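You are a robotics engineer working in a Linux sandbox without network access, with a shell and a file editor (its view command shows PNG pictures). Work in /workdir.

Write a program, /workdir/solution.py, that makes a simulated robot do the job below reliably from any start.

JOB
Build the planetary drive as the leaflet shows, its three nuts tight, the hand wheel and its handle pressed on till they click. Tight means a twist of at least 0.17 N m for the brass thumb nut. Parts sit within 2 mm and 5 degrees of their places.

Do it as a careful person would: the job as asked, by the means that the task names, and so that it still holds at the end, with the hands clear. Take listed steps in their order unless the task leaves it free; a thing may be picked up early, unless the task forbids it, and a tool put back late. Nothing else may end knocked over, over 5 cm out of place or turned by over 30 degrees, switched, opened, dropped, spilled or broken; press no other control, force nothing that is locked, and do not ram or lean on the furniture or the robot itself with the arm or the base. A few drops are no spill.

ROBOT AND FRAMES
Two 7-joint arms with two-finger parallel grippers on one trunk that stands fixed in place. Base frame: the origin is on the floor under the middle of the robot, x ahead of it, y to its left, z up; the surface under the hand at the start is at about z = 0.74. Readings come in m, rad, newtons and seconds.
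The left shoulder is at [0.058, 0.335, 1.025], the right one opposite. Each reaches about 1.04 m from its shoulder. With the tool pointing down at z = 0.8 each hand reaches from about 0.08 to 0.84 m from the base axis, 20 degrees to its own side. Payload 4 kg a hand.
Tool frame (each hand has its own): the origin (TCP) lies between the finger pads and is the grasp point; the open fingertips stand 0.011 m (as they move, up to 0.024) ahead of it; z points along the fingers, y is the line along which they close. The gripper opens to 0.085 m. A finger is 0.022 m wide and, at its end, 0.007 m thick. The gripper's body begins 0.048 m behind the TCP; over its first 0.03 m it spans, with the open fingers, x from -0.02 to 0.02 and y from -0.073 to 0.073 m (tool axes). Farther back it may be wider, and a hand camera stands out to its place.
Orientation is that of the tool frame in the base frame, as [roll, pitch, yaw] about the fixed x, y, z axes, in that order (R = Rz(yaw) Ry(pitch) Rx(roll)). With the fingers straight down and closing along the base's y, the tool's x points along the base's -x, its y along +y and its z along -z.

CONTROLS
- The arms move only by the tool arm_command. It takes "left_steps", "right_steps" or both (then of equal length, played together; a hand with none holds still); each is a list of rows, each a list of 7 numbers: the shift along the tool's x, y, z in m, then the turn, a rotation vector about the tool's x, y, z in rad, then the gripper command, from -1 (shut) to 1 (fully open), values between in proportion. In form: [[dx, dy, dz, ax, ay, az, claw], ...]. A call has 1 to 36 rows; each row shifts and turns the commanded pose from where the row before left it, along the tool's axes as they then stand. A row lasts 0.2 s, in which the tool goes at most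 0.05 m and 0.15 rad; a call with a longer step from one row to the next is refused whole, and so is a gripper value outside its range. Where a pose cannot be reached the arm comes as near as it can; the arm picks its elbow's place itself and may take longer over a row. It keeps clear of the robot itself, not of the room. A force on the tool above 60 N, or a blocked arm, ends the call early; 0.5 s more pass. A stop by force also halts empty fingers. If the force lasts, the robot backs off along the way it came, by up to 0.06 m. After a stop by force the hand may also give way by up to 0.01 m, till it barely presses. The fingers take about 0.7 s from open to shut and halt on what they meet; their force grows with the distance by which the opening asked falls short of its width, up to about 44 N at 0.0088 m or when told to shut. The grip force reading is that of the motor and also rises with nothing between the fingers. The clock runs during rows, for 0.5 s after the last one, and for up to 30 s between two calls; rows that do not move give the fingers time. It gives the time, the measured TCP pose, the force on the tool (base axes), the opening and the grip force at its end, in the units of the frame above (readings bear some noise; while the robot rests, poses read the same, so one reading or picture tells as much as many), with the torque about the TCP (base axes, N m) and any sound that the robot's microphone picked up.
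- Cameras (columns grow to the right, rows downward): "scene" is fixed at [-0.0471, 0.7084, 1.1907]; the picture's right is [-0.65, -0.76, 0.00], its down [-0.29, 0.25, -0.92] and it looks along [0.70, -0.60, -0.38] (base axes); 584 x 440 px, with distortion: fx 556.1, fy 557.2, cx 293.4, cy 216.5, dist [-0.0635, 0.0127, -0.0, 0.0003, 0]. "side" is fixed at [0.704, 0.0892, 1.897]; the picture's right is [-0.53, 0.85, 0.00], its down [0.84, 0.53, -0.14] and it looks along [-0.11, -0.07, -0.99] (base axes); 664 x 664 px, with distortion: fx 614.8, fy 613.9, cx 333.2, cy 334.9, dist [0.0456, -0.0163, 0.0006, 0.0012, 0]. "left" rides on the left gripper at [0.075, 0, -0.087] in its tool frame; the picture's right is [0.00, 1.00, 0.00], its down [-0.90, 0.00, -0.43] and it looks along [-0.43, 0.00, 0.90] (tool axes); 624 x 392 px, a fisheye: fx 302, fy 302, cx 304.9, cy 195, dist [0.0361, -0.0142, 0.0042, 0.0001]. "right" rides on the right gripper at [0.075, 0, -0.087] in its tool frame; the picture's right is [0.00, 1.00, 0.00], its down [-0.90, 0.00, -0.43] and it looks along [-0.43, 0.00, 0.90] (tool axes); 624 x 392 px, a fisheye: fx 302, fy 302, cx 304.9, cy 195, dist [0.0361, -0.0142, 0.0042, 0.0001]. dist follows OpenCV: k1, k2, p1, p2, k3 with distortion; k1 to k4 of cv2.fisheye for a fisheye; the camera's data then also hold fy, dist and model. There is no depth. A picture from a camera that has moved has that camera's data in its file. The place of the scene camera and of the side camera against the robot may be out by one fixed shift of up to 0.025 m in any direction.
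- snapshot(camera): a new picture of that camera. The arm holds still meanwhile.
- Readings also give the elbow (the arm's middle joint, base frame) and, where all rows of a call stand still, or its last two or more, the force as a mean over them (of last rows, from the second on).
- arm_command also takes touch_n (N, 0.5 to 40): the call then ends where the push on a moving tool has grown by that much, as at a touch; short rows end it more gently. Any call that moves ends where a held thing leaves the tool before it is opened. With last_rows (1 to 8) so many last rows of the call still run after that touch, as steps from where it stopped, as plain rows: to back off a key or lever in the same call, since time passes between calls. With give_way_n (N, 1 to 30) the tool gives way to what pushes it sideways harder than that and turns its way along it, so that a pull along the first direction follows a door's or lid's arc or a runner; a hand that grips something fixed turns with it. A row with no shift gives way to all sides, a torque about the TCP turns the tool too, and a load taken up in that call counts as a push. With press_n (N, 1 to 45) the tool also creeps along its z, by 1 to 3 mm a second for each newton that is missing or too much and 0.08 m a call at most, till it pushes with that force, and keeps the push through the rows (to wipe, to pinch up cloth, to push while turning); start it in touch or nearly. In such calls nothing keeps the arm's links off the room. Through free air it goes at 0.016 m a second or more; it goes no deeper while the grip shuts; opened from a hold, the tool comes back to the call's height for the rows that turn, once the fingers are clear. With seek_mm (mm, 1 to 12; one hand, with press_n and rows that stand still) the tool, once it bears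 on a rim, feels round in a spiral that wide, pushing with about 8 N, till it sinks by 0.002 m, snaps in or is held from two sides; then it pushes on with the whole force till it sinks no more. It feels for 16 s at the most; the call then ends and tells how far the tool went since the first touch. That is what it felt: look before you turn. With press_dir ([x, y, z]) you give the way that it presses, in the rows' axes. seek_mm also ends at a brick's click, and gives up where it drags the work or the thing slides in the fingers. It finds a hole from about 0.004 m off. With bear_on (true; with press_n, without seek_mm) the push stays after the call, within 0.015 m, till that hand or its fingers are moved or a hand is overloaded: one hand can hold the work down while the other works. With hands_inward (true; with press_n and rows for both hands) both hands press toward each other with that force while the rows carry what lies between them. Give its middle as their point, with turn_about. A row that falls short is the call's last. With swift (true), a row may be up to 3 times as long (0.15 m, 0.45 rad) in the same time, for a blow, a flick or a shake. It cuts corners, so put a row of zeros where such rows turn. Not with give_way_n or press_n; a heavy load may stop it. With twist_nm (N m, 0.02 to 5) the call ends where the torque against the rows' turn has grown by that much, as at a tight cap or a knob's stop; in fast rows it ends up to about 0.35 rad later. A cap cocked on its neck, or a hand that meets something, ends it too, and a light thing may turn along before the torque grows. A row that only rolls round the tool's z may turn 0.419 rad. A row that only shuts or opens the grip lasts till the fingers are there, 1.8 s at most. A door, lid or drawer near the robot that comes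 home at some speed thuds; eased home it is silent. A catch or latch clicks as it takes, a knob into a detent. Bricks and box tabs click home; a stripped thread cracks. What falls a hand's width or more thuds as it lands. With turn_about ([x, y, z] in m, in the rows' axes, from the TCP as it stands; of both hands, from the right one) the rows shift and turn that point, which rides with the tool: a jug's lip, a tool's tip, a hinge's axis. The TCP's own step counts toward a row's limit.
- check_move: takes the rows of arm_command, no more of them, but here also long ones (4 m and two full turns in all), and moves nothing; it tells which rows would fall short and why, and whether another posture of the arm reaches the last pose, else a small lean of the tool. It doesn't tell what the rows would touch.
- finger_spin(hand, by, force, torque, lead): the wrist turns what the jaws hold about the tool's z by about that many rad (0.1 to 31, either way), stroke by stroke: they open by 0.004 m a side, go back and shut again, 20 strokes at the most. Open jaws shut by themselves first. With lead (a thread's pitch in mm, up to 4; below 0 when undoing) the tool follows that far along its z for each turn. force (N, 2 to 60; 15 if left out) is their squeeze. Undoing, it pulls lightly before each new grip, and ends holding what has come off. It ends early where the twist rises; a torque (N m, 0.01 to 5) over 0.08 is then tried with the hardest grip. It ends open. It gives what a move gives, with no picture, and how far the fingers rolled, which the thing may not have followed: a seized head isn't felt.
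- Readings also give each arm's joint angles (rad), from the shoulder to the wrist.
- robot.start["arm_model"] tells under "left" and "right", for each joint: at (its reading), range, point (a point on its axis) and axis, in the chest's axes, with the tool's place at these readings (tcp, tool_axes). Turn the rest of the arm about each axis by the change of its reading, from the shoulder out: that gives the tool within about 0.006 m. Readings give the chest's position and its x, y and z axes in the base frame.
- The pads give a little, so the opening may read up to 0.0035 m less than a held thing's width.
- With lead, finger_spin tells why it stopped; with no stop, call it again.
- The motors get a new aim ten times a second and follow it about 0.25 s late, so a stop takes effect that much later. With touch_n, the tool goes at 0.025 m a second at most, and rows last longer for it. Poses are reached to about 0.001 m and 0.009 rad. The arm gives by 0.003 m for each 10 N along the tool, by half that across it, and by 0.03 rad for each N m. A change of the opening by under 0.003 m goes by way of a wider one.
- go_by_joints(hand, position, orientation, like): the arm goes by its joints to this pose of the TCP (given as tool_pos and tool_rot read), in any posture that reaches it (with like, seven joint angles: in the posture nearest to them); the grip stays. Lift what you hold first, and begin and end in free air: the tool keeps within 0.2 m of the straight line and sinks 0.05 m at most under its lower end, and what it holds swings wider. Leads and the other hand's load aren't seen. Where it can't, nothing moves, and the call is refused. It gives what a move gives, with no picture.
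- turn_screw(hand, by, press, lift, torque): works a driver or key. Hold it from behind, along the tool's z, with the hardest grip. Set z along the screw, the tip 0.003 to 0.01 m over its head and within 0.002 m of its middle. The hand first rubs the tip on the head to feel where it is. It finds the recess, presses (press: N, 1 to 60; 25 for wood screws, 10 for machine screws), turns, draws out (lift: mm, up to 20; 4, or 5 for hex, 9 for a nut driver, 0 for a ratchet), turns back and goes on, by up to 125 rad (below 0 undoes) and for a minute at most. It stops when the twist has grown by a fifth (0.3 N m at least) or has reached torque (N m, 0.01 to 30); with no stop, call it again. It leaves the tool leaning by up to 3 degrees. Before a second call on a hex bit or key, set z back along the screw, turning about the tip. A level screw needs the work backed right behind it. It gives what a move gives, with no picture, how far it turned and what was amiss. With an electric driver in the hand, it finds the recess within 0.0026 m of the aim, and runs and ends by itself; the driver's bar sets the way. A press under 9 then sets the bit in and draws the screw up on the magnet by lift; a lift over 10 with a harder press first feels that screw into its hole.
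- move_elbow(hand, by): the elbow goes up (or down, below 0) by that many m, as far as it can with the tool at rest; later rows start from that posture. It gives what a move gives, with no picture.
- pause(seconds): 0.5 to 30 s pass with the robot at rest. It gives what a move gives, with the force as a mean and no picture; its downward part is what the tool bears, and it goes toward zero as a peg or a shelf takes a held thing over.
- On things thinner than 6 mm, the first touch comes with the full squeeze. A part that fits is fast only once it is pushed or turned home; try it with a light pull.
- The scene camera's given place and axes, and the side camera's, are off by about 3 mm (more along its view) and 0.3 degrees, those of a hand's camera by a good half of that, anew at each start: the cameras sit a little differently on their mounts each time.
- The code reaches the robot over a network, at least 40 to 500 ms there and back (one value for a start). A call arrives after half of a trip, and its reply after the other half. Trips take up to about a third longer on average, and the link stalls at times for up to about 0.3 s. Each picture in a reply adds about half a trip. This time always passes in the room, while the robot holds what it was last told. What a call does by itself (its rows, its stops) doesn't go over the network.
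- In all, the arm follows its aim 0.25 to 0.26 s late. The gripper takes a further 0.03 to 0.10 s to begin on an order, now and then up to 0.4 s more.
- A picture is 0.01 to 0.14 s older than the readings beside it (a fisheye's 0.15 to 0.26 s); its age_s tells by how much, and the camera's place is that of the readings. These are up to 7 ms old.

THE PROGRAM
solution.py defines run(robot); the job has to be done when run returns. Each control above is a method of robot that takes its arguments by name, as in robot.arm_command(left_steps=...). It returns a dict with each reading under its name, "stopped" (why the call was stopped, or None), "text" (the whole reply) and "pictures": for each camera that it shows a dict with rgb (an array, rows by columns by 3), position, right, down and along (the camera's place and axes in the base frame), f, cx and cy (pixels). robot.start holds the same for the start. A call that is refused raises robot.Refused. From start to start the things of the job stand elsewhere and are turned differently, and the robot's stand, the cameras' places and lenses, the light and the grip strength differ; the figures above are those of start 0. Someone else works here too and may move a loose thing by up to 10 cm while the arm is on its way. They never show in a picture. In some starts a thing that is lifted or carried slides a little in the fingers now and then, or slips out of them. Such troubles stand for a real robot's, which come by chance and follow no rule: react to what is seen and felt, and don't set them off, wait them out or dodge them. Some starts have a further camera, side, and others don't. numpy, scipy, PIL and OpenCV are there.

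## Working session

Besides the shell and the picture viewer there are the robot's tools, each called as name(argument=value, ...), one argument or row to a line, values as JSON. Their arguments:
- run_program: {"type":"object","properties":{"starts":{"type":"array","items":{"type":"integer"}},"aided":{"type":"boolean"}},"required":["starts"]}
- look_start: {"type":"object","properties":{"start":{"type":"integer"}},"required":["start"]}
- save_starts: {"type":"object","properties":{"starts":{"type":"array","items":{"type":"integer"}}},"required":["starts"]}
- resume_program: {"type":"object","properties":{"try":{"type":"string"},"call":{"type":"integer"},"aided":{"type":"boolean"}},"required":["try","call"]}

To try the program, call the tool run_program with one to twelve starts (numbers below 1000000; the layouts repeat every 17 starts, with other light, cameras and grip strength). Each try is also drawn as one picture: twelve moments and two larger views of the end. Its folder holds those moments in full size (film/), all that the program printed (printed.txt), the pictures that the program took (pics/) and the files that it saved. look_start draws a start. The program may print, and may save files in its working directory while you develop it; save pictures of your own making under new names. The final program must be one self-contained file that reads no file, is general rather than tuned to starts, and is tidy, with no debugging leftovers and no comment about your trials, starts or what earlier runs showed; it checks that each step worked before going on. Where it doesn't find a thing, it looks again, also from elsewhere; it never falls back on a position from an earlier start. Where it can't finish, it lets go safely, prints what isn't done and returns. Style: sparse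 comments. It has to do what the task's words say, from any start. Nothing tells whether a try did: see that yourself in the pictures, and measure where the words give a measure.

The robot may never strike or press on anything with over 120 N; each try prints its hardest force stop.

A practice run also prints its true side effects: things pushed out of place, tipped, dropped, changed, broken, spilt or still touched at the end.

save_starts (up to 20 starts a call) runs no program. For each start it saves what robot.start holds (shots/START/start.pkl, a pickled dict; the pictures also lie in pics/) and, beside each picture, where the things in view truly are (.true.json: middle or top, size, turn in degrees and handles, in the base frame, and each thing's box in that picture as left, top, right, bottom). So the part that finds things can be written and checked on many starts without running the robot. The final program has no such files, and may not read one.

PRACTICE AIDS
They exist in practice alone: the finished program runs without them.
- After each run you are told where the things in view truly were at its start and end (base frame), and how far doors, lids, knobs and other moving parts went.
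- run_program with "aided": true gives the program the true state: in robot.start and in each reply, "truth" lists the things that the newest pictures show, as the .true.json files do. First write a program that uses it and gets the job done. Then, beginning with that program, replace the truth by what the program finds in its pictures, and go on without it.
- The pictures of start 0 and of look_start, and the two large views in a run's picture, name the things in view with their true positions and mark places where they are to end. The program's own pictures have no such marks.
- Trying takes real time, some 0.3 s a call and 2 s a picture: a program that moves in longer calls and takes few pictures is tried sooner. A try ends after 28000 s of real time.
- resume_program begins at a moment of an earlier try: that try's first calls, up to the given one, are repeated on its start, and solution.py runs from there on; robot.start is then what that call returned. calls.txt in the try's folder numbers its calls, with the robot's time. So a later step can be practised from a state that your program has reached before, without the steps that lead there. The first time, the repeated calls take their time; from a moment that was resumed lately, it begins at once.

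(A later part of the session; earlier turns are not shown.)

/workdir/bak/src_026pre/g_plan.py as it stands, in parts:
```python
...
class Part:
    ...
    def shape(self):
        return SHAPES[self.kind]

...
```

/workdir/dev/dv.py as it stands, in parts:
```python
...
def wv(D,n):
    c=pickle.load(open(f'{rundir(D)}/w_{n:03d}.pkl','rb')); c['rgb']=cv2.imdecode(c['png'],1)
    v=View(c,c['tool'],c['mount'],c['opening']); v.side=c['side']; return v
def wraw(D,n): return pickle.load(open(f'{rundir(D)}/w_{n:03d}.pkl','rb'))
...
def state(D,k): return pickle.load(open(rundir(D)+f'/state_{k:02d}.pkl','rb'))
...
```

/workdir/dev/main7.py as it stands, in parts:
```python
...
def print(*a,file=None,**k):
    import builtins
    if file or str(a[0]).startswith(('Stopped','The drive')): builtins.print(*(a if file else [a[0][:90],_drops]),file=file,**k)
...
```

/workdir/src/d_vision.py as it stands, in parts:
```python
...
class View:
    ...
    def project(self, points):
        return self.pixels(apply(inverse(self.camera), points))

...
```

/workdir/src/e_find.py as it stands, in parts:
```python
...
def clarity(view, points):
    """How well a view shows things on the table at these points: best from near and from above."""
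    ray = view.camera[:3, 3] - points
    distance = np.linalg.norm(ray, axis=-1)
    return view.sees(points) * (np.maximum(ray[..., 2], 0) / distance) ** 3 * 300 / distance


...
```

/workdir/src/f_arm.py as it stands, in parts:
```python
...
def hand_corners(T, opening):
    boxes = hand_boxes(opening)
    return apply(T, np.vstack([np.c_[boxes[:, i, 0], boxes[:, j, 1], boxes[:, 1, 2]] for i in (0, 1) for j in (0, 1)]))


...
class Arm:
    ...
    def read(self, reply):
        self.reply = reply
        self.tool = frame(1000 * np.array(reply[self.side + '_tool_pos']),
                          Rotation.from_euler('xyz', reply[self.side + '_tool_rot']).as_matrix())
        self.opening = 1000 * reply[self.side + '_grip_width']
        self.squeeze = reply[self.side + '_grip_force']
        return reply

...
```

View /workdir/runs/043_start64/film.png

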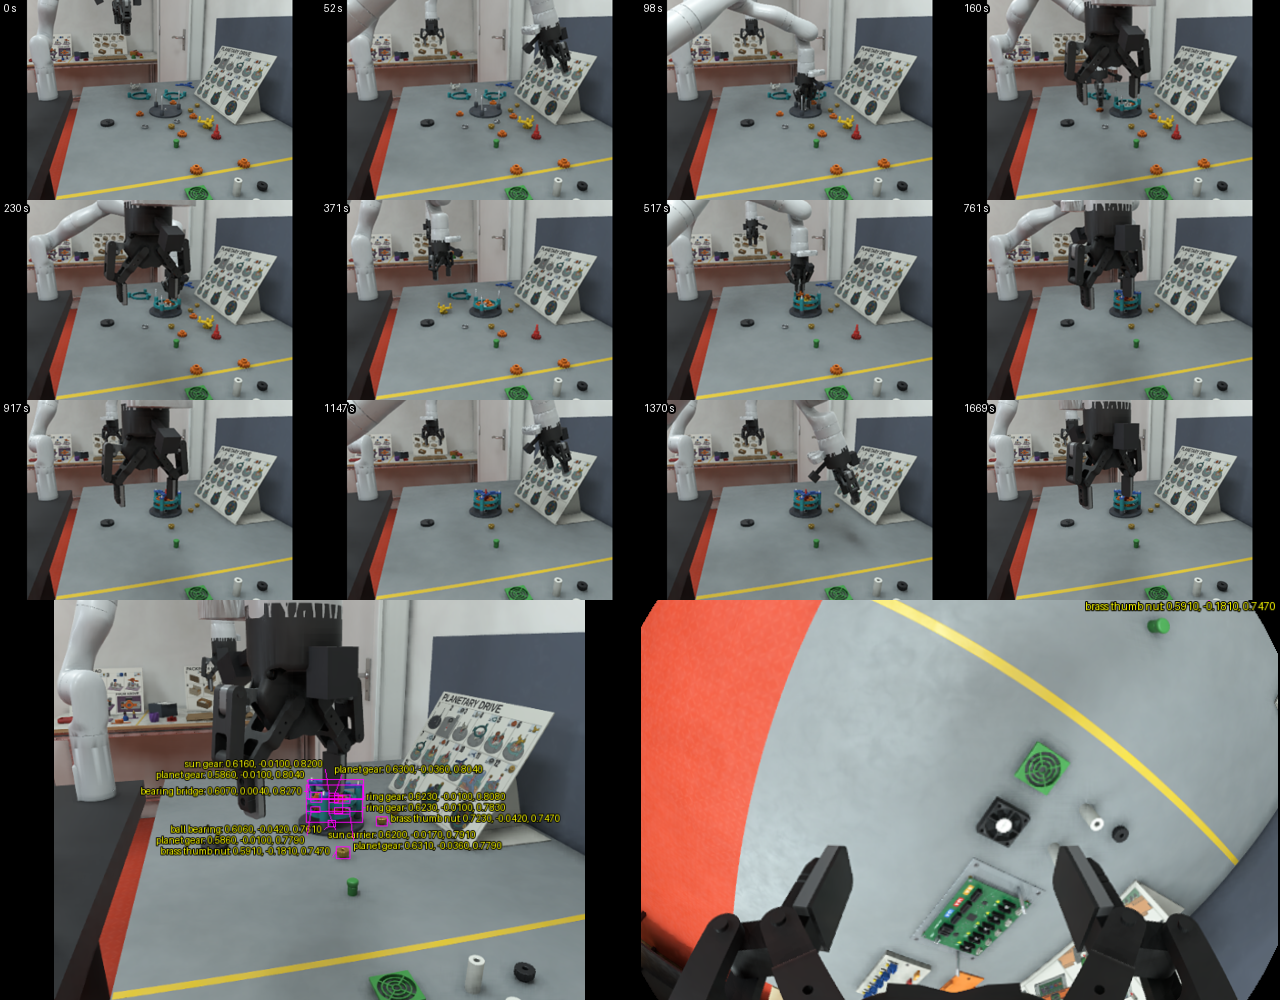

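```bash
cd /workdir; cat > /tmp/a.py <<'E'
import sys; sys.path.insert(0,'dev')
from dv import *
exec(open('src/f_arm.py').read())
ims=[]
for n in (205,210,211,212,213):
    v=wv('043_start64',n)
    c=hand_corners(v.tool,85)
    print(n,np.round(v.tool[:3,3]),np.round(v.tool[:3,2],2),'max x',np.round(c[c[:,0].argmax()]))
    ims.append(v.rgb)
print([ (k,np.round(p[:3,3])) for k,p in wraw('043_start64',213)['parts'] if k=='base'])
ims.append(ims[0]*0)
Image.fromarray(np.vstack([np.hstack(ims[i:i+2]) for i in (0,2,4)])).save('/tmp/a.png')
E
python /tmp/a.py; grep -n "stops so far: 1" runs/043_start64/log.txt | head -2 | cut -c1-400
```

```text
205 [799. 311. 912.] [ 0.34  0.02 -0.94] max x [ 833.  298. 1010.]
210 [922. 522. 912.] [ 0.53  0.12 -0.84] max x [952. 479. 911.]
211 [923. 526. 908.] [ 0.52  0.11 -0.85] max x [978. 526. 973.]
212 [920. 528. 909.] [ 0.53  0.12 -0.84] max x [ 962.  518. 1031.]
213 [921. 524. 910.] [ 0.53  0.11 -0.84] max x [976. 513. 974.]
[('base', array([615., -10., 740.]))]
646:[536 1035s]    ! arm_command ['stops so far: 1', 'stopped in row 15 (left hand): the arm was blocked (hand on something outside); the commanded pose is now the measured one']
648:[537 1036s]    ! arm_command ['stops so far: 1']
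```

View /tmp/a.png

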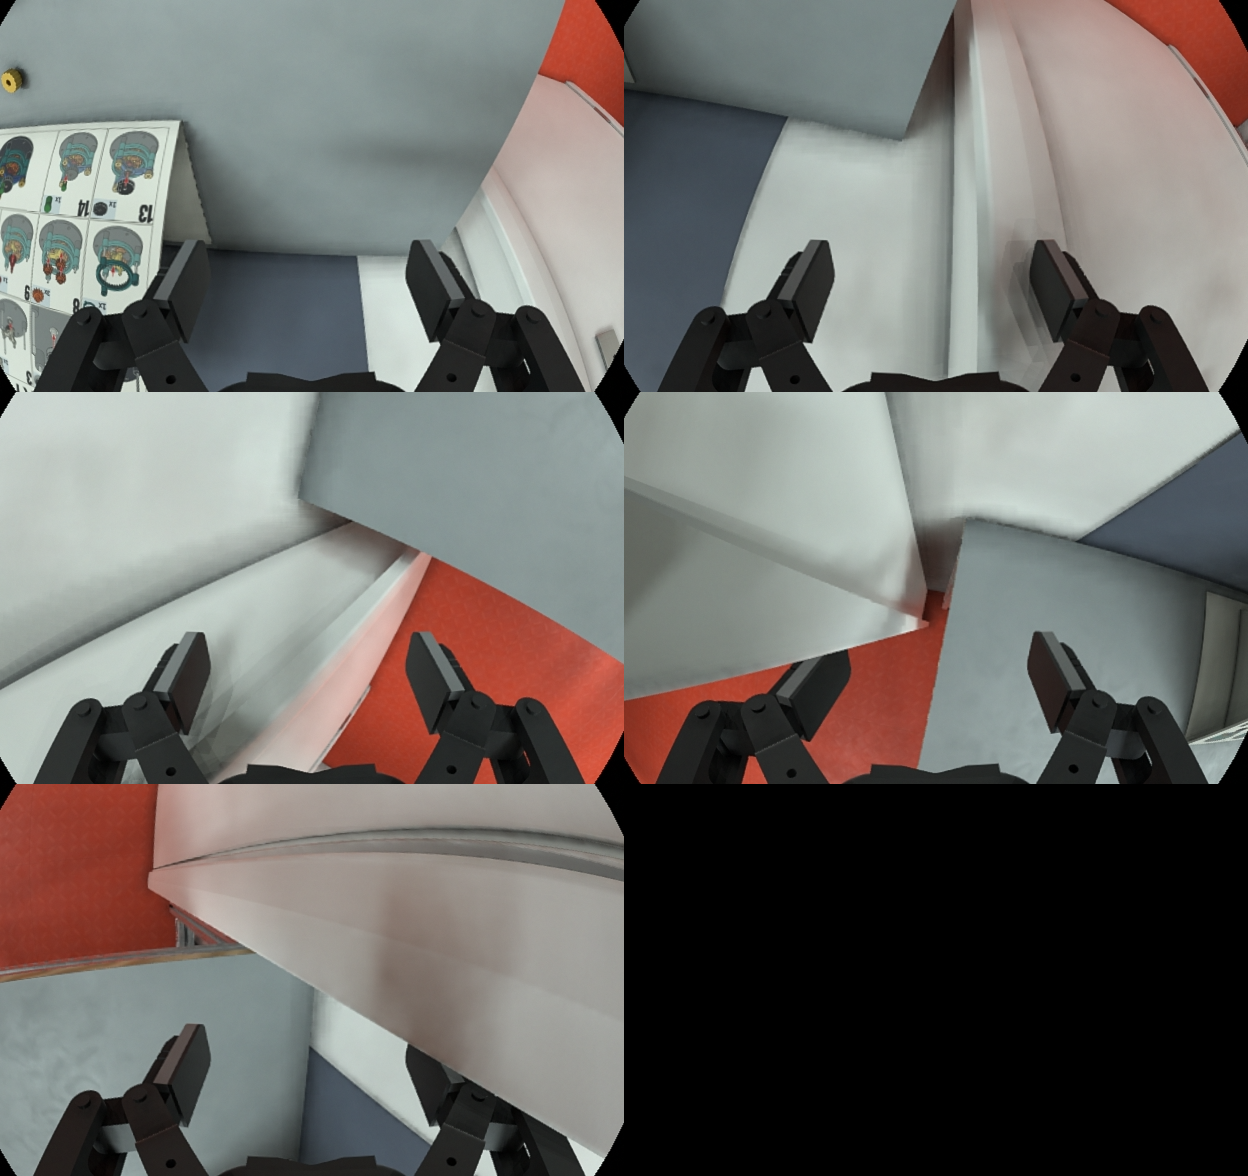

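```bash
cd /workdir; grep -v "  stray \|  disc " runs/043_start64/log.txt | grep -n "" | sed -n '/^[0-9]*:\[52[0-9] /,/^[0-9]*:\[545 /p' | cut -c1-220 | head -40; cat src/e_find.py | sed -n 1,140p
```

```text
394:[521 964s]    (look 130 left) [-0.2  1.4 -0.1  0.2  0.1  1.2  0. ]
395:[523 968s]    (look 131 left) [-0.2  1.4 -0.2  0.2  0.2  1.2  1.5]
396:[525 971s]    (look 132 left) [-0.3  1.4 -0.3  0.2  0.3  1.2  3. ]
397:[525 971s]   traced bearing score 0.30 at [909.6 522.8 745. ] tilt 89
398:[525 971s] bearing 0.05(972,507) 0.16(945,538) 0.05(930,620) 0.10(911,514)
399:[527 991s]    (look 133 left) [-0.2  1.2 -0.3  0.2  0.3  1.5  3. ]
400:[529 995s]    (look 134 left) [-0.2  1.2 -0.2  0.3  0.2  1.4  1.5]
401:[531 998s]    (look 135 left) [-0.2  1.2 -0.1  0.2  0.1  1.5  0. ]
402:[533 1002s]    (look 136 left) [-0.2  1.2  0.   0.2 -0.   1.5 -1.4]
403:[535 1030s]    (look 137 left) [-0.2  1.4 -0.1  0.2  0.   1.1 -1.4]
404:[536 1035s]    ! arm_command ['stops so far: 1', 'stopped in row 15 (left hand): the arm was blocked (hand on something outside); the commanded pose is now the measured one']
405:[536 1035s] TROUBLE the left hand was stopped: stopped in row 15 (left hand): the arm was blocked (hand on something outside); the commanded pose is now the measured one
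406:[537 1036s]    ! arm_command ['stops so far: 1']
407:[538 1037s]    ! arm_command ['stops so far: 1']
408:[539 1040s]    ! arm_command ['left hand out of reach, approached as far as the arm can: row 9 (row 9: joint 4 at its end (1 is at the shoulder); short by 0.007 m and 0.14 rad)', 'stops so far: 1']
409:[539 1040s] TROUBLE the left hand was stopped: out of reach
410:[540 1043s]    ! arm_command ['stops so far: 1']
411:[541 1044s]    ! arm_command ['stops so far: 1']
412:[542 1044s]    (look 138 left) [-0.3  1.2  0.1  0.2 -0.1  1.5 -1.4]
413:[543 1048s]    ! arm_command ['stops so far: 1']
414:[544 1048s]    (look 139 left) [-0.3  1.2  0.   0.2 -0.   1.5  0.1]
415:[545 1051s]    ! arm_command ['stops so far: 1']
# ---------------------------------------------------------------- finding parts

TABLE = 740.0
SHAPES = make_shapes()
HUES = {'ring': (184, 14), 'planet': (22, 9), 'sun carrier': (45, 8), 'sun': (2, 9), 'bridge': (222, 14),
        'nut': (40, 9), 'handle': (125, 25)}
# Turn after which a part looks the same again; 0 for round ones.
PERIOD = {'base': THIRD, 'bearing': 0, 'pulley carrier': THIRD, 'ring': THIRD, 'planet': TOOTH, 'sun carrier': THIRD,
          'sun': TOOTH, 'bridge': THIRD, 'nut': 0, 'wheel': 2 * np.pi, 'handle': 0}
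# Thickness, and radii of the circles on top.
DISCS = {'wheel': (12.0, (26.2, 4.0)), 'bearing': (7.8, (12.9, 10.9, 6.9, 5.2))}
FLAT = (4, 4, 0, 0, 0, 0.15)


def ramp(value, start, end):
    return np.clip((value - start) / (end - start), 0, 1)


def tint(view):
    """Hue, saturation and brightness of each pixel, with the grey of the table taken as white."""
    if view.tint is None:
        rgb = view.smooth[:250, 60:-60].reshape(-1, 3)[::7] + 1
        grey = rgb[(np.ptp(rgb, axis=1) < 0.3 * rgb.max(1)) & (rgb.max(1) > 0.8 * np.median(rgb.max(1)))]
        white = np.percentile(grey if len(grey) else rgb, 60, axis=0).astype(np.float32)
        view.tint = cv2.cvtColor(view.smooth / white, cv2.COLOR_RGB2HSV)
    return view.tint


def likeness(kind, view):
    """Per pixel, how much it looks like that kind of part."""
    hue, saturation, value = np.moveaxis(tint(view), 2, 0)
    if kind in HUES:
        middle, width = HUES[kind]
        pale = 0.1 if kind == 'nut' else 0.2
        return np.exp(-(wrap(hue - middle, 360) / width) ** 4) * ramp(saturation, pale, pale + 0.2)
    if kind == 'glare':
        return np.maximum(ramp(value, 1.15, 1.3), ramp(view.smooth.min(2), 215, 235))
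    busy = ramp(cv2.GaussianBlur(np.abs(value - cv2.GaussianBlur(value, (0, 0), 3.0)), (0, 0), 1.5), 0.015, 0.07)
    if kind == 'clutter':
        return busy
    plain = cv2.erode(ramp(saturation, 0.35, 0.25), np.ones((5, 5)))
    dark = ramp(value, 0.95, 0.6)
    return plain * {'base': dark, 'wheel': np.maximum(dark, 0.7 * busy), 'bearing': busy, 'grey': 1,
                    'pulley carrier': np.maximum(busy, ramp(value, 1.15, 1.3))}[kind]


def clarity(view, points):
    """How well a view shows things on the table at these points: best from near and from above."""
    ray = view.camera[:3, 3] - points
    distance = np.linalg.norm(ray, axis=-1)
    return view.sees(points) * (np.maximum(ray[..., 2], 0) / distance) ** 3 * 300 / distance


def clearest(views, points):
    """Up to three views that show these points well."""
    ranked = sorted(((clarity(v, points).mean(), v) for v in views), key=lambda pair: -pair[0])
    return [v for value, v in ranked[:3] if value >= 0.25 * ranked[0][0]]


def face_pin(views, T):
    """The wheel at T, turned so that its pin is where the views show it, and how well they show it."""
    near, anywhere = (search(SHAPES['pin'], views, T, 1.0, np.arange(-most, most, 0.06)) for most in (0.27, np.pi))
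    found, support = anywhere if anywhere[1] > near[1] + 0.06 else near
    x, y, _ = apply(inverse(T) @ found, [WHEEL_PIN, 0, 0])
    return T @ upright(0, 0, 0, np.arctan2(y, x)), support


def locate(kind, views, T, radius, others=(), any_turn=True):
    """Looks for the upright part within `radius` of T. Gives its pose and a score, 0 to 1."""
    shape, period = SHAPES[kind], PERIOD[kind]
    turns = np.arange(0, period, 5 / shape.radius if period > 1 else 0.13) if period and any_turn else (0.0,)
    T, support = search(shape, views, T, radius, np.arange(-2, 3) * np.pi / 45 if kind == 'wheel' else turns, others)
    if support <= 0:
        return T, 0.0
    if kind == 'wheel':
        T = face_pin(views, T)[0]
    return fit_pose(shape, views, T, FLAT if period else FLAT[:2] + (0,) * 4, (3, 1.5), others)


def colour_match(kind, views, T):
    """How well the part's top has its colour, less how far its surroundings have that colour too. Glare hides colour."""
    shape = SHAPES[kind]

    def median(points, glare):
        found = [v.sample(np.maximum(likeness(kind if kind in HUES else 'grey', v), glare * likeness('glare', v)),
                          v.project(points)[None])[0][v.sees(points)] for v in views]
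        return np.median(np.concatenate(found)) if any(map(len, found)) else 0.0

    around = apply(T, polar(shape.radius + 9, np.arange(0, 6.28, 0.1)))
    return median(apply(T, shape.tops), 0.8) - 0.6 * median(around, 0) * (kind in HUES)


def fit_in_hand(shape, view, hold, spread):
    """Refines a part's pose in the tool frame. The spread is along and about the tool's level axes and the part's own."""
    up = hold[:3, 2]
    ahead = np.cross([0, 1, 0], up)
    axes = np.c_[ahead, np.cross(up, ahead), up] / [np.linalg.norm(ahead), np.linalg.norm(ahead), 1]
    pivot = frame([0, 0, 20], axes)

    def moved(x):
        return pivot @ frame(x[:3], rot(x[3:] * [1, 1, 0])) @ inverse(pivot) @ hold @ upright(0, 0, 0, x[5])

    x, score = align(shape, [view], lambda x, v: (v.tool @ moved(x), v.camera), spread)
    return moved(x), score


def find_leaflet(views, base):
    sheet = SHAPES['leaflet']
    views = sorted(views, key=lambda v: -clarity(v, base[:3, 3] + [[200, -200, 0], [200, 0, 0], [200, 200, 0]]).sum())[:5]
    slope = rot([0, -np.pi / 3, 0])
    guesses = [frame(base[:3, 3] + [x, y, 3], slope) for x in (160, 220, 280) for y in range(-150, 151, 60)]
    guesses = [search(sheet, views, search(sheet, views, T, 45)[0], 12) for T in guesses]
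    return fit_pose(sheet, views, max(guesses, key=lambda g: g[1])[0], (5, 5, 2, 0, 0.05, 0.05), (6, 4, 2))


class Chart:
    """The views laid over the table, seen from above."""
    CELL = 2.0

    def __init__(self, views, low, high):
        self.views = views
        xy = np.meshgrid(*(np.arange(a, b, self.CELL) for a, b in zip(low, high)), indexing='ij')
        self.points = np.dstack([*xy, np.full_like(xy[0], TABLE + 10)])
        self.pixels = [v.project(self.points) for v in views]
        coarse = self.points[::3, ::3]
        self.weights = np.array([cv2.resize(cv2.erode(clarity(v, coarse), np.ones((3, 3))), xy[0].shape[::-1])
                                 for v in views]) ** 2
        self.open = np.ones(xy[0].shape, bool)

    def close(self, points, margin):
        taken = np.zeros(self.open.shape, np.uint8)
        cells = np.rint((points[:, :2] - self.points[0, 0, :2]) / self.CELL).astype(int)
        taken[tuple(cells[((cells >= 0) & (cells < taken.shape)).all(1)].T)] = 1
        self.open &= cv2.distanceTransform(1 - taken, cv2.DIST_L2, 3) > margin / self.CELL

    def blend(self, kind):
        seen = sum(w * v.sample(likeness(kind, v), uv) for v, uv, w in zip(self.views, self.pixels, self.weights))
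        return seen / (self.weights.sum(0) + 1e-3)

    def border(self):
```

```bash
cd /workdir; for d in runs/*; do if [ -f $d/w_020.pkl ] && [ -f $d/state_01.pkl ]; then s=${d##*start}; echo -n "$d:$((s%17)) "; fi; done; df -h . | tail -1
```

```text
runs/009_start0:0 runs/010_start17:0 runs/021_start35:1 runs/021_start36:2 runs/021_start39:5 runs/021_start42:8 runs/021_start43:9 runs/021_start48:14 runs/024_start43:9 runs/028_start102:0 runs/028_start103:1 runs/028_start104:2 runs/028_start105:3 runs/028_start106:4 runs/028_start107:5 runs/029_start108:6 runs/029_start109:7 runs/029_start110:8 runs/029_start111:9 runs/029_start112:10 runs/029_start113:11 runs/032_start108:6 runs/032_start114:12 runs/032_start115:13 runs/032_start116:14 runs/032_start117:15 runs/032_start118:16 runs/036_start119:0 runs/036_start120:1 runs/036_start123:4 runs/036_start124:5 runs/036_start126:7 runs/037_start127:8 runs/037_start128:9 runs/037_start129:10 runs/038_start130:11 runs/038_start131:12 runs/038_start132:13 runs/038_start133:14 runs/038_start134:15 runs/038_start135:16 runs/039_start136:0 runs/039_start137:1 runs/039_start138:2 runs/039_start139:3 runs/039_start140:4 runs/039_start141:5 runs/039_start143:7 runs/039_start144:8 runs/039_start145:9 runs/039_start146:10 runs/039_start147:11 runs/039_start148:12 runs/042_start119:0 runs/042_start120:1 runs/042_start122:3 runs/042_start123:4 runs/042_start124:5 runs/042_start126:7 runs/043_start52:1 runs/043_start55:4 runs/043_start58:7 runs/043_start61:10 runs/043_start64:13 runs/043_start67:16 /dev/vda        252G  7.9G   74G  10% /
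```

```bash
cd /workdir; cat > /tmp/o.py <<'E'
import sys; sys.path.insert(0,'dev')
from dv import *
runs=['039_start136','039_start137','039_start138','039_start139','039_start140','039_start141','032_start108','039_start143','039_start144','039_start145','039_start146','039_start147','039_start148','038_start132','038_start133','038_start134','038_start135']
ims=[]
for D in runs:
    st=state(D,1); b=st['base'][:3,3]
    vs=[wv(D,n) for n in range(1,20)]
    xs=np.arange(450,-450,-3.); ys=np.arange(620,-640,-3.)
    P=np.dstack([*np.meshgrid(xs+b[0],ys+b[1],indexing='ij'),np.full((len(xs),len(ys)),740.)])
    acc=np.zeros(P.shape); W=np.zeros(P.shape[:2])+1e-9
    for v in vs:
        w=clarity(v,P)**3; uv=v.project(P).astype(np.float32)
        acc+=w[...,None]*cv2.remap(v.rgb,uv[...,0],uv[...,1],cv2.INTER_LINEAR); W+=w
    im=(acc/W[...,None]).astype(np.uint8).copy()
    r=int((450-355)/3); c=int((620-515)/3); r2=int((450+390)/3)
    im[r,::4]=255,0,255; im[::4,c]=255,0,255; im[r2,::4]=255,0,255
    cv2.putText(im,f'{D[-3:]} {b[0]:.0f},{b[1]:.0f}',(4,290),0,0.5,(255,255,0),1)
    ims.append(im)
    print(D,np.round(b[:2]),'leaflet',None if st['leaflet'] is None else np.round(st['leaflet'][:3,3]-b) if np.ndim(st['leaflet'])==2 and np.shape(st['leaflet'])==(4,4) else '?', 'parts x',*np.round(np.percentile([p[0,3]-b[0] for k,p in st['loose']],[0,100])),'y',*np.round(np.percentile([p[1,3]-b[1] for k,p in st['loose']],[0,100])))
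ims+=[ims[0]*0]*3
Image.fromarray(np.vstack([np.hstack(ims[i:i+4]) for i in range(0,20,4)])).save('/tmp/a.png')
E
python /tmp/o.py
```

```text
039_start136 [665.  40.] leaflet [208. -18.   5.] parts x -225.0 265.0 y -448.0 413.0
039_start137 [615. -10.] leaflet [222.  -0.   6.] parts x -240.0 302.0 y -392.0 403.0
039_start138 [665.  40.] leaflet [220. -21.   5.] parts x -169.0 264.0 y -458.0 425.0
039_start139 [615. -10.] leaflet [173. -78.   5.] parts x -240.0 266.0 y -374.0 450.0
039_start140 [615.  90.] leaflet [165.  76.   5.] parts x -207.0 210.0 y -447.0 386.0
039_start141 [615. -10.] leaflet [223.  -0.   5.] parts x -212.0 192.0 y -393.0 363.0
032_start108 [615. 140.] leaflet [217.  16.   6.] parts x -239.0 329.0 y -479.0 355.0
039_start143 [615.  90.] leaflet [224.  -0.   4.] parts x -190.0 316.0 y -434.0 373.0
039_start144 [665. 140.] leaflet [223.  -0.   5.] parts x -240.0 249.0 y -473.0 395.0
039_start145 [615.  90.] leaflet [216.  -3.   6.] parts x -193.0 262.0 y -472.0 404.0
039_start146 [615.  90.] leaflet [222.   0.   6.] parts x -160.0 356.0 y -433.0 360.0
039_start147 [615.  90.] leaflet [223.   0.   5.] parts x -215.0 172.0 y -461.0 414.0
039_start148 [615.  40.] leaflet [222.  -0.   6.] parts x -230.0 180.0 y -401.0 383.0
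038_start132 [615. -10.] leaflet [223.  -0.   5.] parts x -258.0 251.0 y -451.0 404.0
038_start133 [665. -10.] leaflet [223.  -0.   6.] parts x -266.0 293.0 y -435.0 423.0
038_start134 [615. -10.] leaflet [215.  72.   5.] parts x -254.0 356.0 y -432.0 376.0
038_start135 [615.  90.] leaflet [223.   0.   4.] parts x -217.0 239.0 y -411.0 408.0
```

View /tmp/a.png

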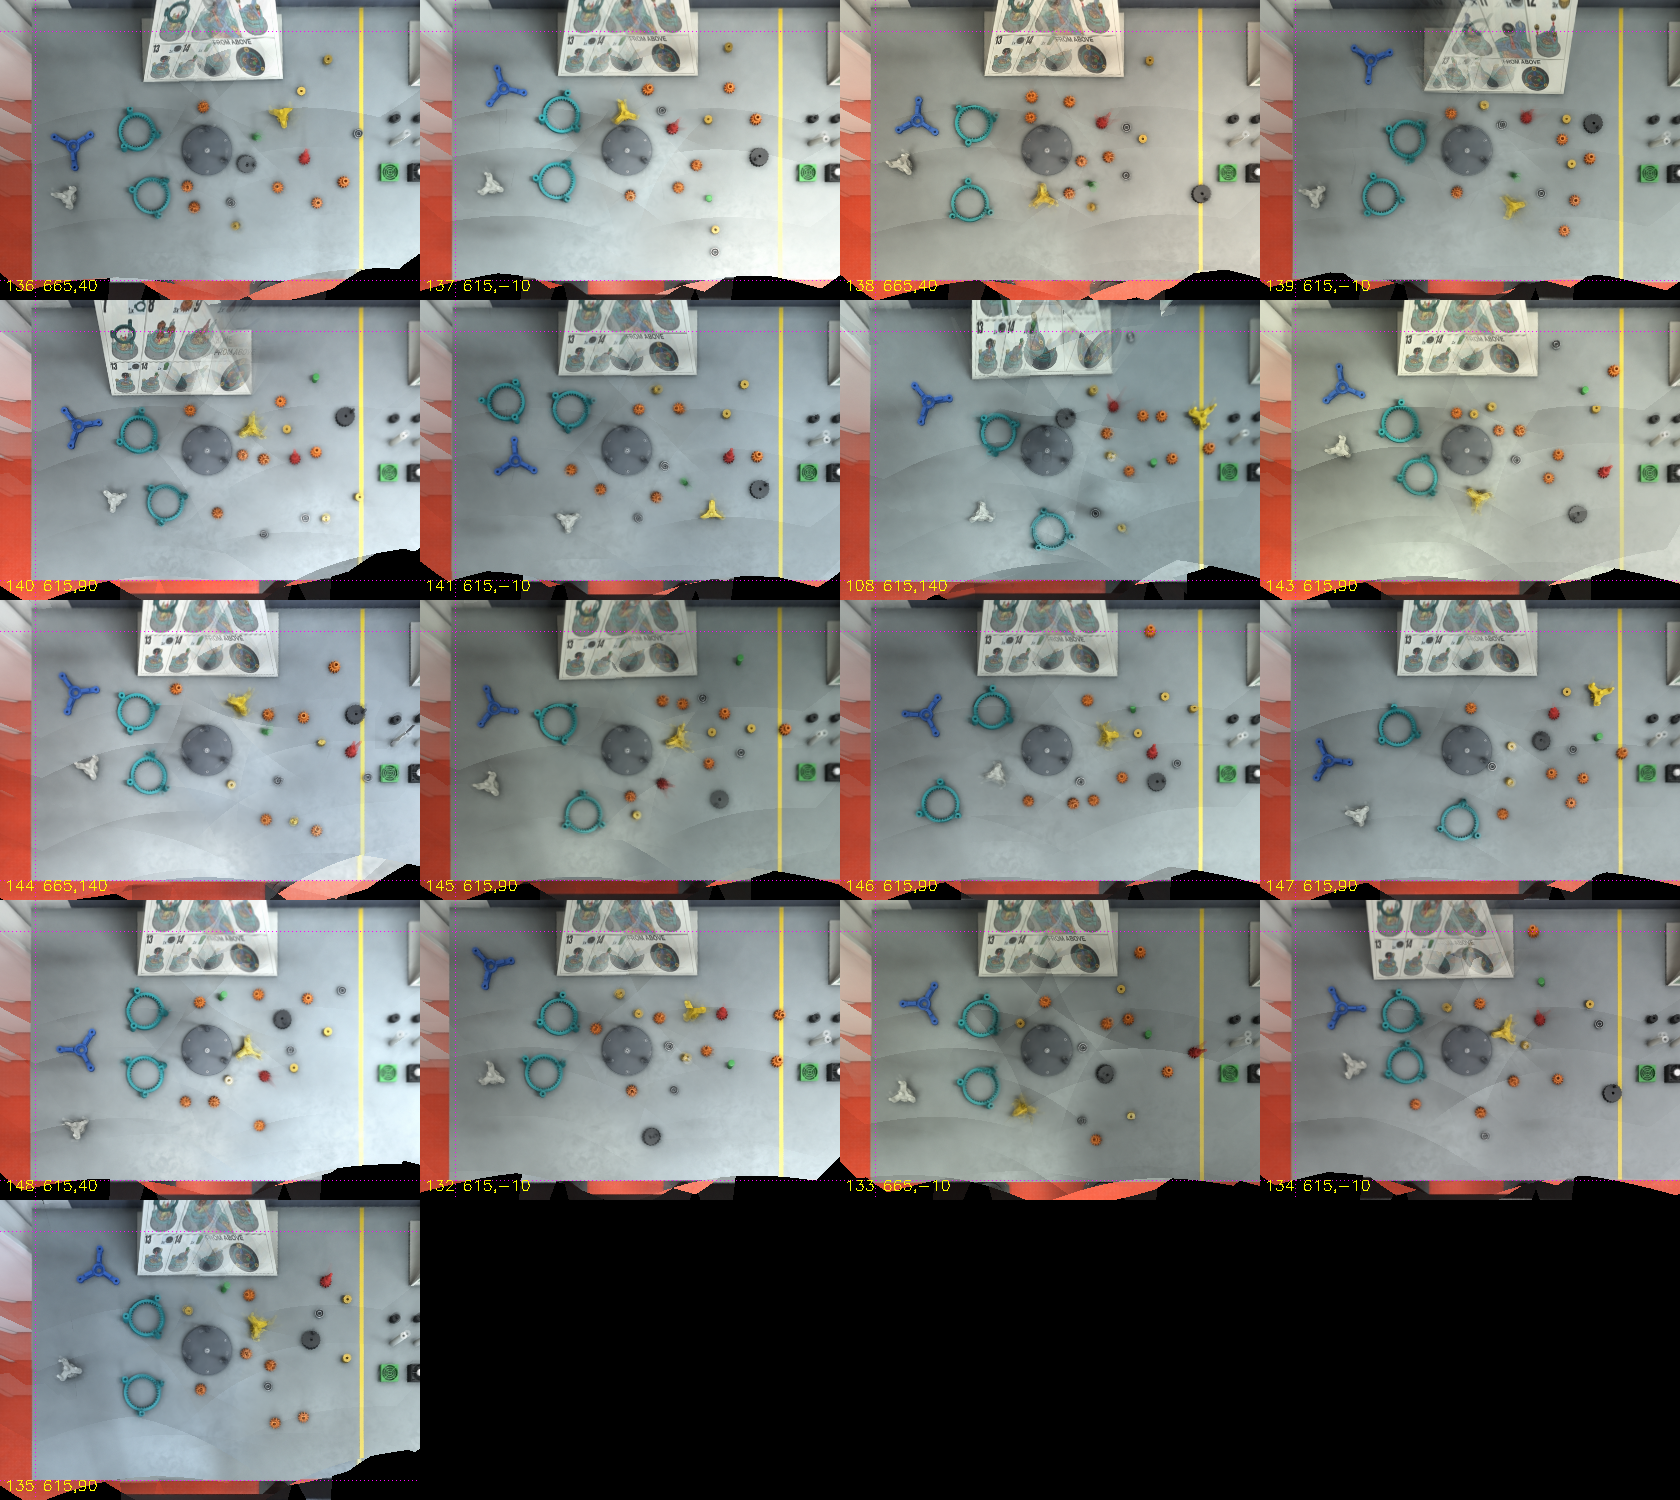

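```bash
cd /workdir; grep -v "  stray \|  disc \|(look" runs/043_start55/log.txt | sed -n '/===== 17/,$p' | cut -c1-200 | head -40; sed -n 140,411p src/e_find.py
```

```text
[867 1587s] ===== 17 wheel
[867 1587s] direct [2.2]
[867 1587s] pick wheel right [ 713. -318.  740.] yaw -3.82 lean 0
[871 1596s]   seen wheel [-0.7 -0.3  0. ] score 0.47 colour 1.00
[875 1602s]   gripped 53.5 err [ 1.6 -0.7 -1. ] F [-0.2 -0.4  0.2] G 37.2
[878 1608s] DROP wheel [  0.   1. 118.]
[878 1608s] TROUBLE provoked
[898 1653s]   traced wheel score 0.40 at [614.2  89.6 849.1] tilt 178
[899 1653s]    ! check_move ['every row is in reach']
[899 1653s] stand up wheel left [614.  90. 849.] tilt 178 wound 1.2 lean 48 width 54
[904 1669s]   gripped 54.0 err [-0.2  0.4  0.5] F [-0.3 -0.3  0.6] G 37.3
[906 1670s]    ! check_move ['every row is in reach']
[906 1670s] set down at [455.  80. 740.] needed -132 limit 58 wound 2.1
[909 1677s]   down [0.9 2.  0.5] None [-0.726, 1.408, -1.038, 1.981, 0.183, 0.288, 1.634]
[928 1714s]   traced wheel score 0.56 at [459.9 107.3 759.7] tilt 161
[949 1783s]   traced wheel score 0.54 at [459.9 107.3 759.4] tilt 161
[950 1783s]    ! check_move ['every row is in reach']
[951 1783s]    ! check_move ['every row is in reach']
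[952 1783s]    ! check_move ['every row is in reach']
[952 1783s] stand up wheel left [460. 107. 759.] tilt 161 wound 4.3 lean 30 width 54
[957 1802s]   gripped 52.8 err [ 0.7 -1.6 -0.7] F [0.1 0.2 0. ] G 37.8
[959 1803s]    ! check_move ['every row is in reach']
[959 1803s] set down at [455.  80. 740.] needed -131 limit 58 wound 4.8
[961 1808s]   down [-0.9 -0.2 -0.3] None [1.332, 1.171, 0.44, 1.452, 0.48, 1.176, -2.403]
[980 1844s]   traced wheel score 0.53 at [443.9  61.9 751.9] tilt 180
[981 1844s]    ! check_move ['every row is in reach']
[981 1844s] stand up wheel left [444.  62. 752.] tilt 180 wound 4.8 lean 42 width 54
[988 1859s]   gripped 53.1 err [1.1 1.  0.2] F [-0.2  0.3  0.4] G 37.3
[990 1860s]    ! check_move ['every row is in reach']
[990 1860s] set down at [455.  80. 740.] needed -138 limit 58 wound 4.8
[992 1866s]    ! arm_command ['stopped in row 1 (left hand): touch']
[992 1866s]   down [-0.8  0.9 -0.7] stopped in row 1 (left hand): the force on the tool changed by as much as was asked; the commanded pose now lies on the row's line, as far along as the tool got [1.
[1010 1924s]   traced wheel score 0.16 at [457.9  83.6 764.5] tilt 143
[1010 1924s] wheel 0.19(461,87) 0.04(473,150) 0.01(527,202) 0.02(461,207)
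[1010 1924s] STATE 17 call 1010
[1010 1924s] ===== 17 wheel
[1010 1924s] TROUBLE no wheel in sight
[1028 2012s]   traced wheel score 0.15 at [454.7  81.5 758. ] tilt 148
[1028 2012s] wheel 0.18(457,88) 0.01(507,247) 0.07(565,182) 0.01(515,260) 0.03(478,160) 0.04(639,239)
[1047 2076s] wheel 0.23(461,91) 0.23(946,366) 0.07(372,580) 0.08(417,580) 0.03(708,373) 0.27(969,422) 0.27(954,289)
    def border(self):
        """The y of the yellow line that parts this job from the next, if it shows."""
        yellow = np.percentile(self.blend('sun carrier'), 65, axis=0)
        return self.points[0, np.argmax(yellow), 1] if yellow.max() > 0.3 else None

    def peaks(self, kind):
        """Places that have the part's colour and size, the likeliest first."""
        shape = SHAPES[kind]
        line = np.arange(-(shape.radius // self.CELL) - 8, shape.radius // self.CELL + 9) * self.CELL
        r = np.hypot(*np.meshgrid(line, line))
        counts, ends = np.histogram(np.linalg.norm(shape.tops[:, :2], axis=1), np.arange(0, shape.radius + 4, 4))
        inside = np.interp(r, ends[1:] - 2, counts / (ends[1:] - 2), right=0)
        around = (r > shape.radius + 6) & (r < shape.radius + 14)
        match = cv2.filter2D(self.blend(kind), -1, inside / inside.sum() - 0.7 * around / around.sum())
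        tops = (match == cv2.dilate(match, np.ones((11, 11)))) & (match > 0.15) & self.open
        return self.points[tops][np.argsort(-match[tops])]

    def find(self, kind, count, border=None, least=0.3):
        """Poses of up to `count` upright parts of this kind; their places are closed to later searches."""
        shape, tried, found = SHAPES[kind], [], []
        for place in [p for p in self.peaks(kind) if border is None or p[1] > border - 38][:count + 6]:
            views = clearest(self.views, place + polar(0.7 * shape.radius, np.arange(6)))
            T, score = locate(kind, views, upright(*place[:2], TABLE), 9 + 0.1 * shape.radius)
            tried.append((score * colour_match(kind, views, T), T))
            if sum(s > 0.5 for s, _ in tried) >= count:
                break
        log(kind, ' '.join(f'{s:.2f}({T[0,3]:.0f},{T[1,3]:.0f})' for s, T in tried))
        for score, T in sorted(tried, key=lambda t: -t[0]):
            if score > least and len(found) < count and all(apart(T[:3, 3], F[:3, 3]) > shape.radius for F in found):
                found.append(T)
                self.close(apply(T, shape.hull), 9)
        return found


def unexplained(kind, view, known):
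    """The pixels that look like this kind of part, those where one of the known (kind, pose) pairs looks the same,
    and each pixel's distance to the known parts."""
    depths = np.full((2, *view.rgb.shape[:2]), 1e4, np.float32)
    for other, T in known:
        skin = SHAPES[other].skin
        if other == 'base' and kind != 'wheel':
            skin = skin[(skin[:, 2] > 8) | (np.hypot(*skin[:, :2].T) > 57)]
        points = apply(T, skin)
        points = points[view.sees(points)]
        if len(points):
            distance = np.linalg.norm(points - view.camera[:3, 3], axis=1)
            dots = np.full_like(depths[0], 1e4)
            np.minimum.at(dots, tuple(np.rint(view.project(points)).astype(int).T[::-1]), distance)
            pair = {kind, other}
            similar = abs(HUES[other][0] - HUES[kind][0]) < 24 if pair <= set(HUES) else not pair & set(HUES)
            layer = int(similar or other == 'leaflet')
            size = 2 * int(view.focal[0] * SHAPES[other].grain / distance.mean()) + 3
            depths[layer] = np.minimum(depths[layer], cv2.erode(dots, np.ones((size, size))))
    doubtful = depths[1] < np.minimum(cv2.dilate(depths[0], np.ones((7, 7))), 1e4)
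    mask = cv2.morphologyEx((likeness(kind, view) > 0.4).astype(np.uint8), cv2.MORPH_CLOSE, np.ones((3, 3)))
    return cv2.morphologyEx(mask * ~doubtful, cv2.MORPH_OPEN, np.ones((3, 3))), doubtful & (mask > 0), depths.min(0)


def blobs(shape, views, layers, centre, radius):
    """Clouds of places that the views agree on, those of the part's size first."""
    line = np.arange(-radius, radius, 3.0)
    grid = np.stack(np.meshgrid(centre[0] + line, centre[1] + line, TABLE + np.arange(2, 125, 3.0)), -1)
    flat = grid.reshape(len(line), -1, 3)
    marks = [v.sample(np.dstack(layer[:2]).astype(np.uint8), v.project(flat)) for v, layer in zip(views, layers)]
    votes, doubts = np.moveaxis(np.reshape(marks, (-1, *grid.shape[:3], 2)) > 0, -1, 0)
    near = votes.sum(0) >= 2
    seen = np.array([v.sees(grid[near]) for v in views]) & ~doubts[:, near]
    near[near] = (votes[:, near] & seen).sum(0) >= np.maximum(0.7 * seen.sum(0), 2)
    labels = label(near)[0]
    sizes = np.bincount(labels.ravel())[1:] / (len(shape.skin) * shape.grain ** 3 / 27)
    return [grid[labels == i + 1] for i in np.argsort(-sizes)[:3] if sizes[i] > 0.1]


def fit_outline(shape, outlines, T, rounds):
    """Moves T till the part fills its outlines: (view, pixels to cover, tree of those it may cover).

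    Gives the pose and the misfit."""
    skin = shape.skin[::len(shape.skin) // 500 + 1]
    for _ in range(rounds):
        points, middle = apply(T, skin), apply(T, shape.middle)
        rows, errors = [], []
        for view, pixels, tree in outlines:
            uv, slope = view.project(points), (view.project(middle + np.eye(3)) - view.project(middle)).T
            scale = np.linalg.norm(slope, 2)
            pixels = pixels[::len(pixels) // 200 + 1]
            shown = 3 * np.flatnonzero(view.sees(points[::3]))
            own = np.r_[shown, cKDTree(uv).query(pixels)[1]]
            error = (np.vstack([tree.data[tree.query(uv[shown])[1]], pixels]) - uv[own]) / scale
            distance = np.linalg.norm(error, axis=1) + 1e-6
            pull = error / distance[:, None] @ slope / scale
            rows.append(np.c_[pull, np.cross(points[own] - middle, pull) / shape.radius])
            errors.append(np.maximum(distance - 0.5 * shape.grain, 0))
        rows, errors = np.vstack(rows), np.concatenate(errors)
        weights = (errors > 0) / (1 + (errors / (0.25 * shape.radius)) ** 2)
        step = 1.5 * np.linalg.solve((rows.T * weights) @ rows + 3 * np.eye(6), (rows.T * weights) @ errors)
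        T = frame(middle + step[:3], rot(step[3:] / shape.radius)) @ shifted(T, -middle)
        T = shifted(T, UP * max(TABLE - apply(T, skin)[:, 2].min(), 0))
    return T, np.minimum(errors, 3).mean()


def attitudes(kind):
    """Orientations spread evenly over all that a part can have."""
    spins = np.arange(4) * np.pi / 6 if PERIOD[kind] == THIRD else (0.0,)
    return [rot_z(2.4 * i) @ rot([0, np.arccos(1 - i / 14.5), 0]) @ rot_z(spin) for i in range(30) for spin in spins]


def fit_freely(kind, views, T, others, reaches=(4, 2.5, 1.5)):
    """Edge fit of a part that may lie any way up."""
    shape, period = SHAPES[kind], PERIOD[kind]
    turns = np.arange(0, period, 0.13) if period == TOOTH else (0.0,)
    T = search(shape, views, T, 2.0, turns, others)[0]
    x, score = align(shape, views, lambda x, view: (T @ nudged(np.eye(4), x), view.camera),
                     (2, 2, 2, 0.1, 0.1, 0.1 * bool(period)), reaches, others)
    return T @ nudged(np.eye(4), x), score


def outlines_of(cloud, views, layers):
    outlines = []
    for view, (mask, doubtful, depth) in zip(views, layers):
        labels = label(mask)[0]
        hit = view.sample(labels.astype(np.float32), np.rint(view.project(cloud[::len(cloud) // 2000 + 1]))[None])
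        own = np.isin(labels, hit[hit > 0])
        if own.sum() > 20 and view.sees(cloud).mean() > 0.6:
            hidden = depth < np.linalg.norm(cloud.mean(0) - view.camera[:3, 3]) - 5
            outlines.append((view, np.argwhere(own)[:, ::-1], cKDTree(np.argwhere(own | doubtful | hidden)[:, ::-1])))
    return sorted(outlines, key=lambda outline: -len(outline[1]))[:4]


def leans(*rings):
    """Turns that tilt the vertical; each ring is (tilt, number of directions)."""
    return [rot(polar(tilt, 2 * np.pi * i / count)) for tilt, count in rings for i in range(count)]


def circles(radii, views, centre, radius, lean):
    """(match, frame) of the places round which the views show circles of these radii, square to the z of `lean`."""
    line = np.arange(-radii[0] // 1 - 2, radii[0] // 1 + 4)
    x, y = np.meshgrid(line, line)
    r = np.hypot(x, y) + 1e-6
    weight = sum(np.exp(-((r - each) / 1.3) ** 2) / np.sqrt(each) for each in radii)
    kernels = (x * x - y * y) * weight / r ** 2, 2 * x * y * weight / r ** 2
    middle = frame([*centre[:2], TABLE + 66], lean)
    span = np.abs(lean.T) @ [radius, radius, 60]
    x, y = np.meshgrid(*(np.arange(-s, s, 1.0) for s in np.minimum(span[:2], max(radius, 75))))
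    heights, matches = np.arange(-span[2], span[2], 3.0), []
    views = [v for v in views if apply(inverse(middle) @ v.camera, [0, 0, 0])[2] > 50]
    if not views:
        return []
    greys = [likeness('grey', v) for v in views]
    for z in heights:
        plane = apply(middle, np.dstack([x, y, np.full_like(x, z)]))
        pixels = [v.project(plane) for v in views]
        field = sum(edge_field(v.sample(v.smooth, uv)) for v, uv in zip(views, pixels)) / np.sqrt(len(views))
        match = sum(cv2.filter2D(field[..., i], -1, kernels[i], borderType=cv2.BORDER_CONSTANT) for i in (0, 1))
        grey = cv2.blur(np.mean([v.sample(g, uv) for v, g, uv in zip(views, greys, pixels)], axis=0), (17, 17))
        matches.append(match * ramp(grey, 0.1, 0.5) * (np.abs(plane[..., 2] - middle[2, 3]) < 62))
    best = np.max(matches, axis=0)
    tops = best == cv2.dilate(best, np.ones((15, 15)))
    places = apply(middle, np.c_[x[tops], y[tops], heights[np.argmax(matches, axis=0)[tops]]])
    return [(match, frame(place, lean)) for match, place in zip(best[tops], places)]


def overlap(shape, pose, others):
    """The share of the part that would be inside the table or the other parts."""
    skin = apply(pose, shape.skin)
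    return np.mean(sum(other.holds(apply(inverse(P), skin)) for other, P in others) + (skin[:, 2] < TABLE))


def floats(shape, pose, others):
    return not any(overlap(shape, shifted(pose, -down * UP), others) for down in (3, 6))


def likeliest(found):
    return max(found, key=lambda pair: pair[1], default=(None, 0.0))


def near_to(kind, place, known):
    return [(SHAPES[k], T) for k, T in known if apart(T[:3, 3], place) < SHAPES[k].radius + SHAPES[kind].radius + 20]


def find_disc(kind, views, known, places, tilts):
    """Tries a grey disc, which does not stand out by its colour, at the best of these circles, tilted further by
    each of `tilts`. Gives the likeliest pose and its score."""
    shape, thickness, best = SHAPES[kind], DISCS[kind][0], (None, 0.0)
    for _, face in sorted(places, key=lambda place: -place[0])[:8]:
        near = [v for v in views if v.sees(face[None, :3, 3])[0]]
        others = near_to(kind, face[:3, 3], known)
        poses = [face @ frame(0 * UP, tilt) @ upright(0, 0, -thickness) for tilt in tilts]
        if len(near) < 2 or colour_match(kind, near, poses[0]) < 0.5:
            continue
        T = likeliest(search(shape, near, T, 3.0, axes=face[:3, :2].T) for T in poses)[0]
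        if kind == 'wheel':
            T, support = face_pin(near, T)
            if support < 0.16:
                T = T @ frame(thickness * UP, rot_z(np.arctan2(T[2, 1], T[2, 0])) @ rot([np.pi, 0, 0]))
        pose, score = fit_freely(kind, near, T, others)
        log(f'    disc {kind} at {np.round(face[:3, 3])} match {_:.0f} tilt {np.degrees(tilt_of(pose)):.0f} inside {overlap(shape, pose, others):.2f} floats {floats(shape, pose, others)} score {score:.2f}')
        score -= overlap(shape, pose, others) + 0.3 * floats(shape, pose, others)
        best = likeliest([best, (pose, score)])
    return best


def fit_blob(kind, outlines, middle, others):
    """The pose of a part that fills these outlines, and its score."""
    shape, views = SHAPES[kind], [outline[0] for outline in outlines]

    def fitted(T, *coarse):
        pose, score = fit_freely(kind, views, T, others, (*coarse, 4, 2.5, 1.5))
        misfit, low = fit_outline(shape, outlines, pose, 1)[1], apply(pose, shape.skin)[:, 2].min() - TABLE
        log(f'    stray {kind} misfit {misfit:.2f} tilt {np.degrees(tilt_of(pose)):.0f} at {np.round(apply(pose, shape.middle))} low {low:.1f} score {score:.2f}')
        return pose, score - 0.3 * misfit - 0.1 * max(-1 - low, 0) - 0.2 * floats(shape, pose, others)

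    fits = [(frame(middle - R @ shape.middle, R), 0) for R in attitudes(kind)]
    for keep, rounds in ((None, 4), (20, 12)):
        fits = sorted((fit_outline(shape, outlines, T, rounds) for T, _ in fits[:keep]), key=lambda fit: fit[1])
    guesses = []
    for T, _ in fits:
        if len(guesses) < 4 and all(np.linalg.norm(T[:3, 2] - G[:3, 2]) > 0.3 for G in guesses):
            guesses.append(T)
    for R in (np.eye(3), DOWN):
        T = frame(apply(fits[0][0], shape.middle) - R @ shape.middle, R @ rot_z(yaw_of(fits[0][0])))
        guesses += [T, shifted(T, UP * (TABLE - apply(T, shape.skin)[:, 2].min()))]
    pose, score = likeliest(map(fitted, guesses))
    guesses = [pose @ frame(shape.middle - R @ shape.middle, R) for R in leans((0.0, 1), (0.3, 6)) if 0 < score < 0.4]
    return likeliest([(pose, score)] + [fitted(T, 12, 9, 6) for T in guesses])


def find_by_colour(kind, views, known, centre, radius):
    layers = [unexplained(kind, v, known) for v in views]
    clouds = blobs(SHAPES[kind], views, layers, centre, radius)
    seen = [(outlines_of(cloud, views, layers), cloud.mean(0)) for cloud in clouds]
    return likeliest(fit_blob(kind, outlines, middle, near_to(kind, middle, known))
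                     for outlines, middle in seen if len(outlines) > 1)


def find_stray(kind, views, known, centre, radius):
    """Looks for a part that may have fallen; the first of the known ones is the base. Gives a pose and its score."""
    def flat():
        places = circles(DISCS[kind][1], views, centre, radius, np.eye(3))
        return find_disc(kind, views, known, places, leans((0.0, 1), (0.2, 6), (0.42, 10), (0.65, 12)))

    def coloured():
        return find_by_colour(kind, views, known, centre, radius)

    def steep():
        spot = known[0][1][:3, 3] if apart(known[0][1][:3, 3], centre) < radius - 20 else centre
        places = [place for lean in leans((0.6, 8), (1.0, 12), (1.4, 14))
                  for place in circles(DISCS[kind][1], views, spot, min(radius, 70), lean)]
        return find_disc(kind, views, known, places, leans((0.0, 1), (0.2, 6)))

    pose, score = None, 0.0
    for look in (flat, coloured, steep) if kind in DISCS else (coloured,):
        if score < 0.4:
            pose, score = likeliest([(pose, score), look()])
    if kind == 'bearing' and score and pose[2, 2] < 0:
        pose = pose @ frame(SHAPES[kind].height * UP, DOWN)
    return pose, score


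def calibrate(views, base):
    """Fits the cameras' mounts (one list of views for each hand) and the base's pose to each other."""
    mounts = [group[0].mount for group in views]
    hand = {id(v): i for i, group in enumerate(views) for v in group}

    def mount(x, i):
        return nudged(mounts[i], x[6 + 6 * i:12 + 6 * i])

    spread = [5, 5, 0.1, 0, 0, 0.05] + [0.3, 0.3, 0.3, 0.003, 0.003, 0.003] * len(views)
    x, score = align(SHAPES['base'], sum(views, []), lambda x, v: (nudged(base, x), v.tool @ mount(x, hand[id(v)])),
                     spread, (6, 4, 2.5, 1.5))
    return nudged(base, x), [mount(x, i) for i in range(len(views))], score
```

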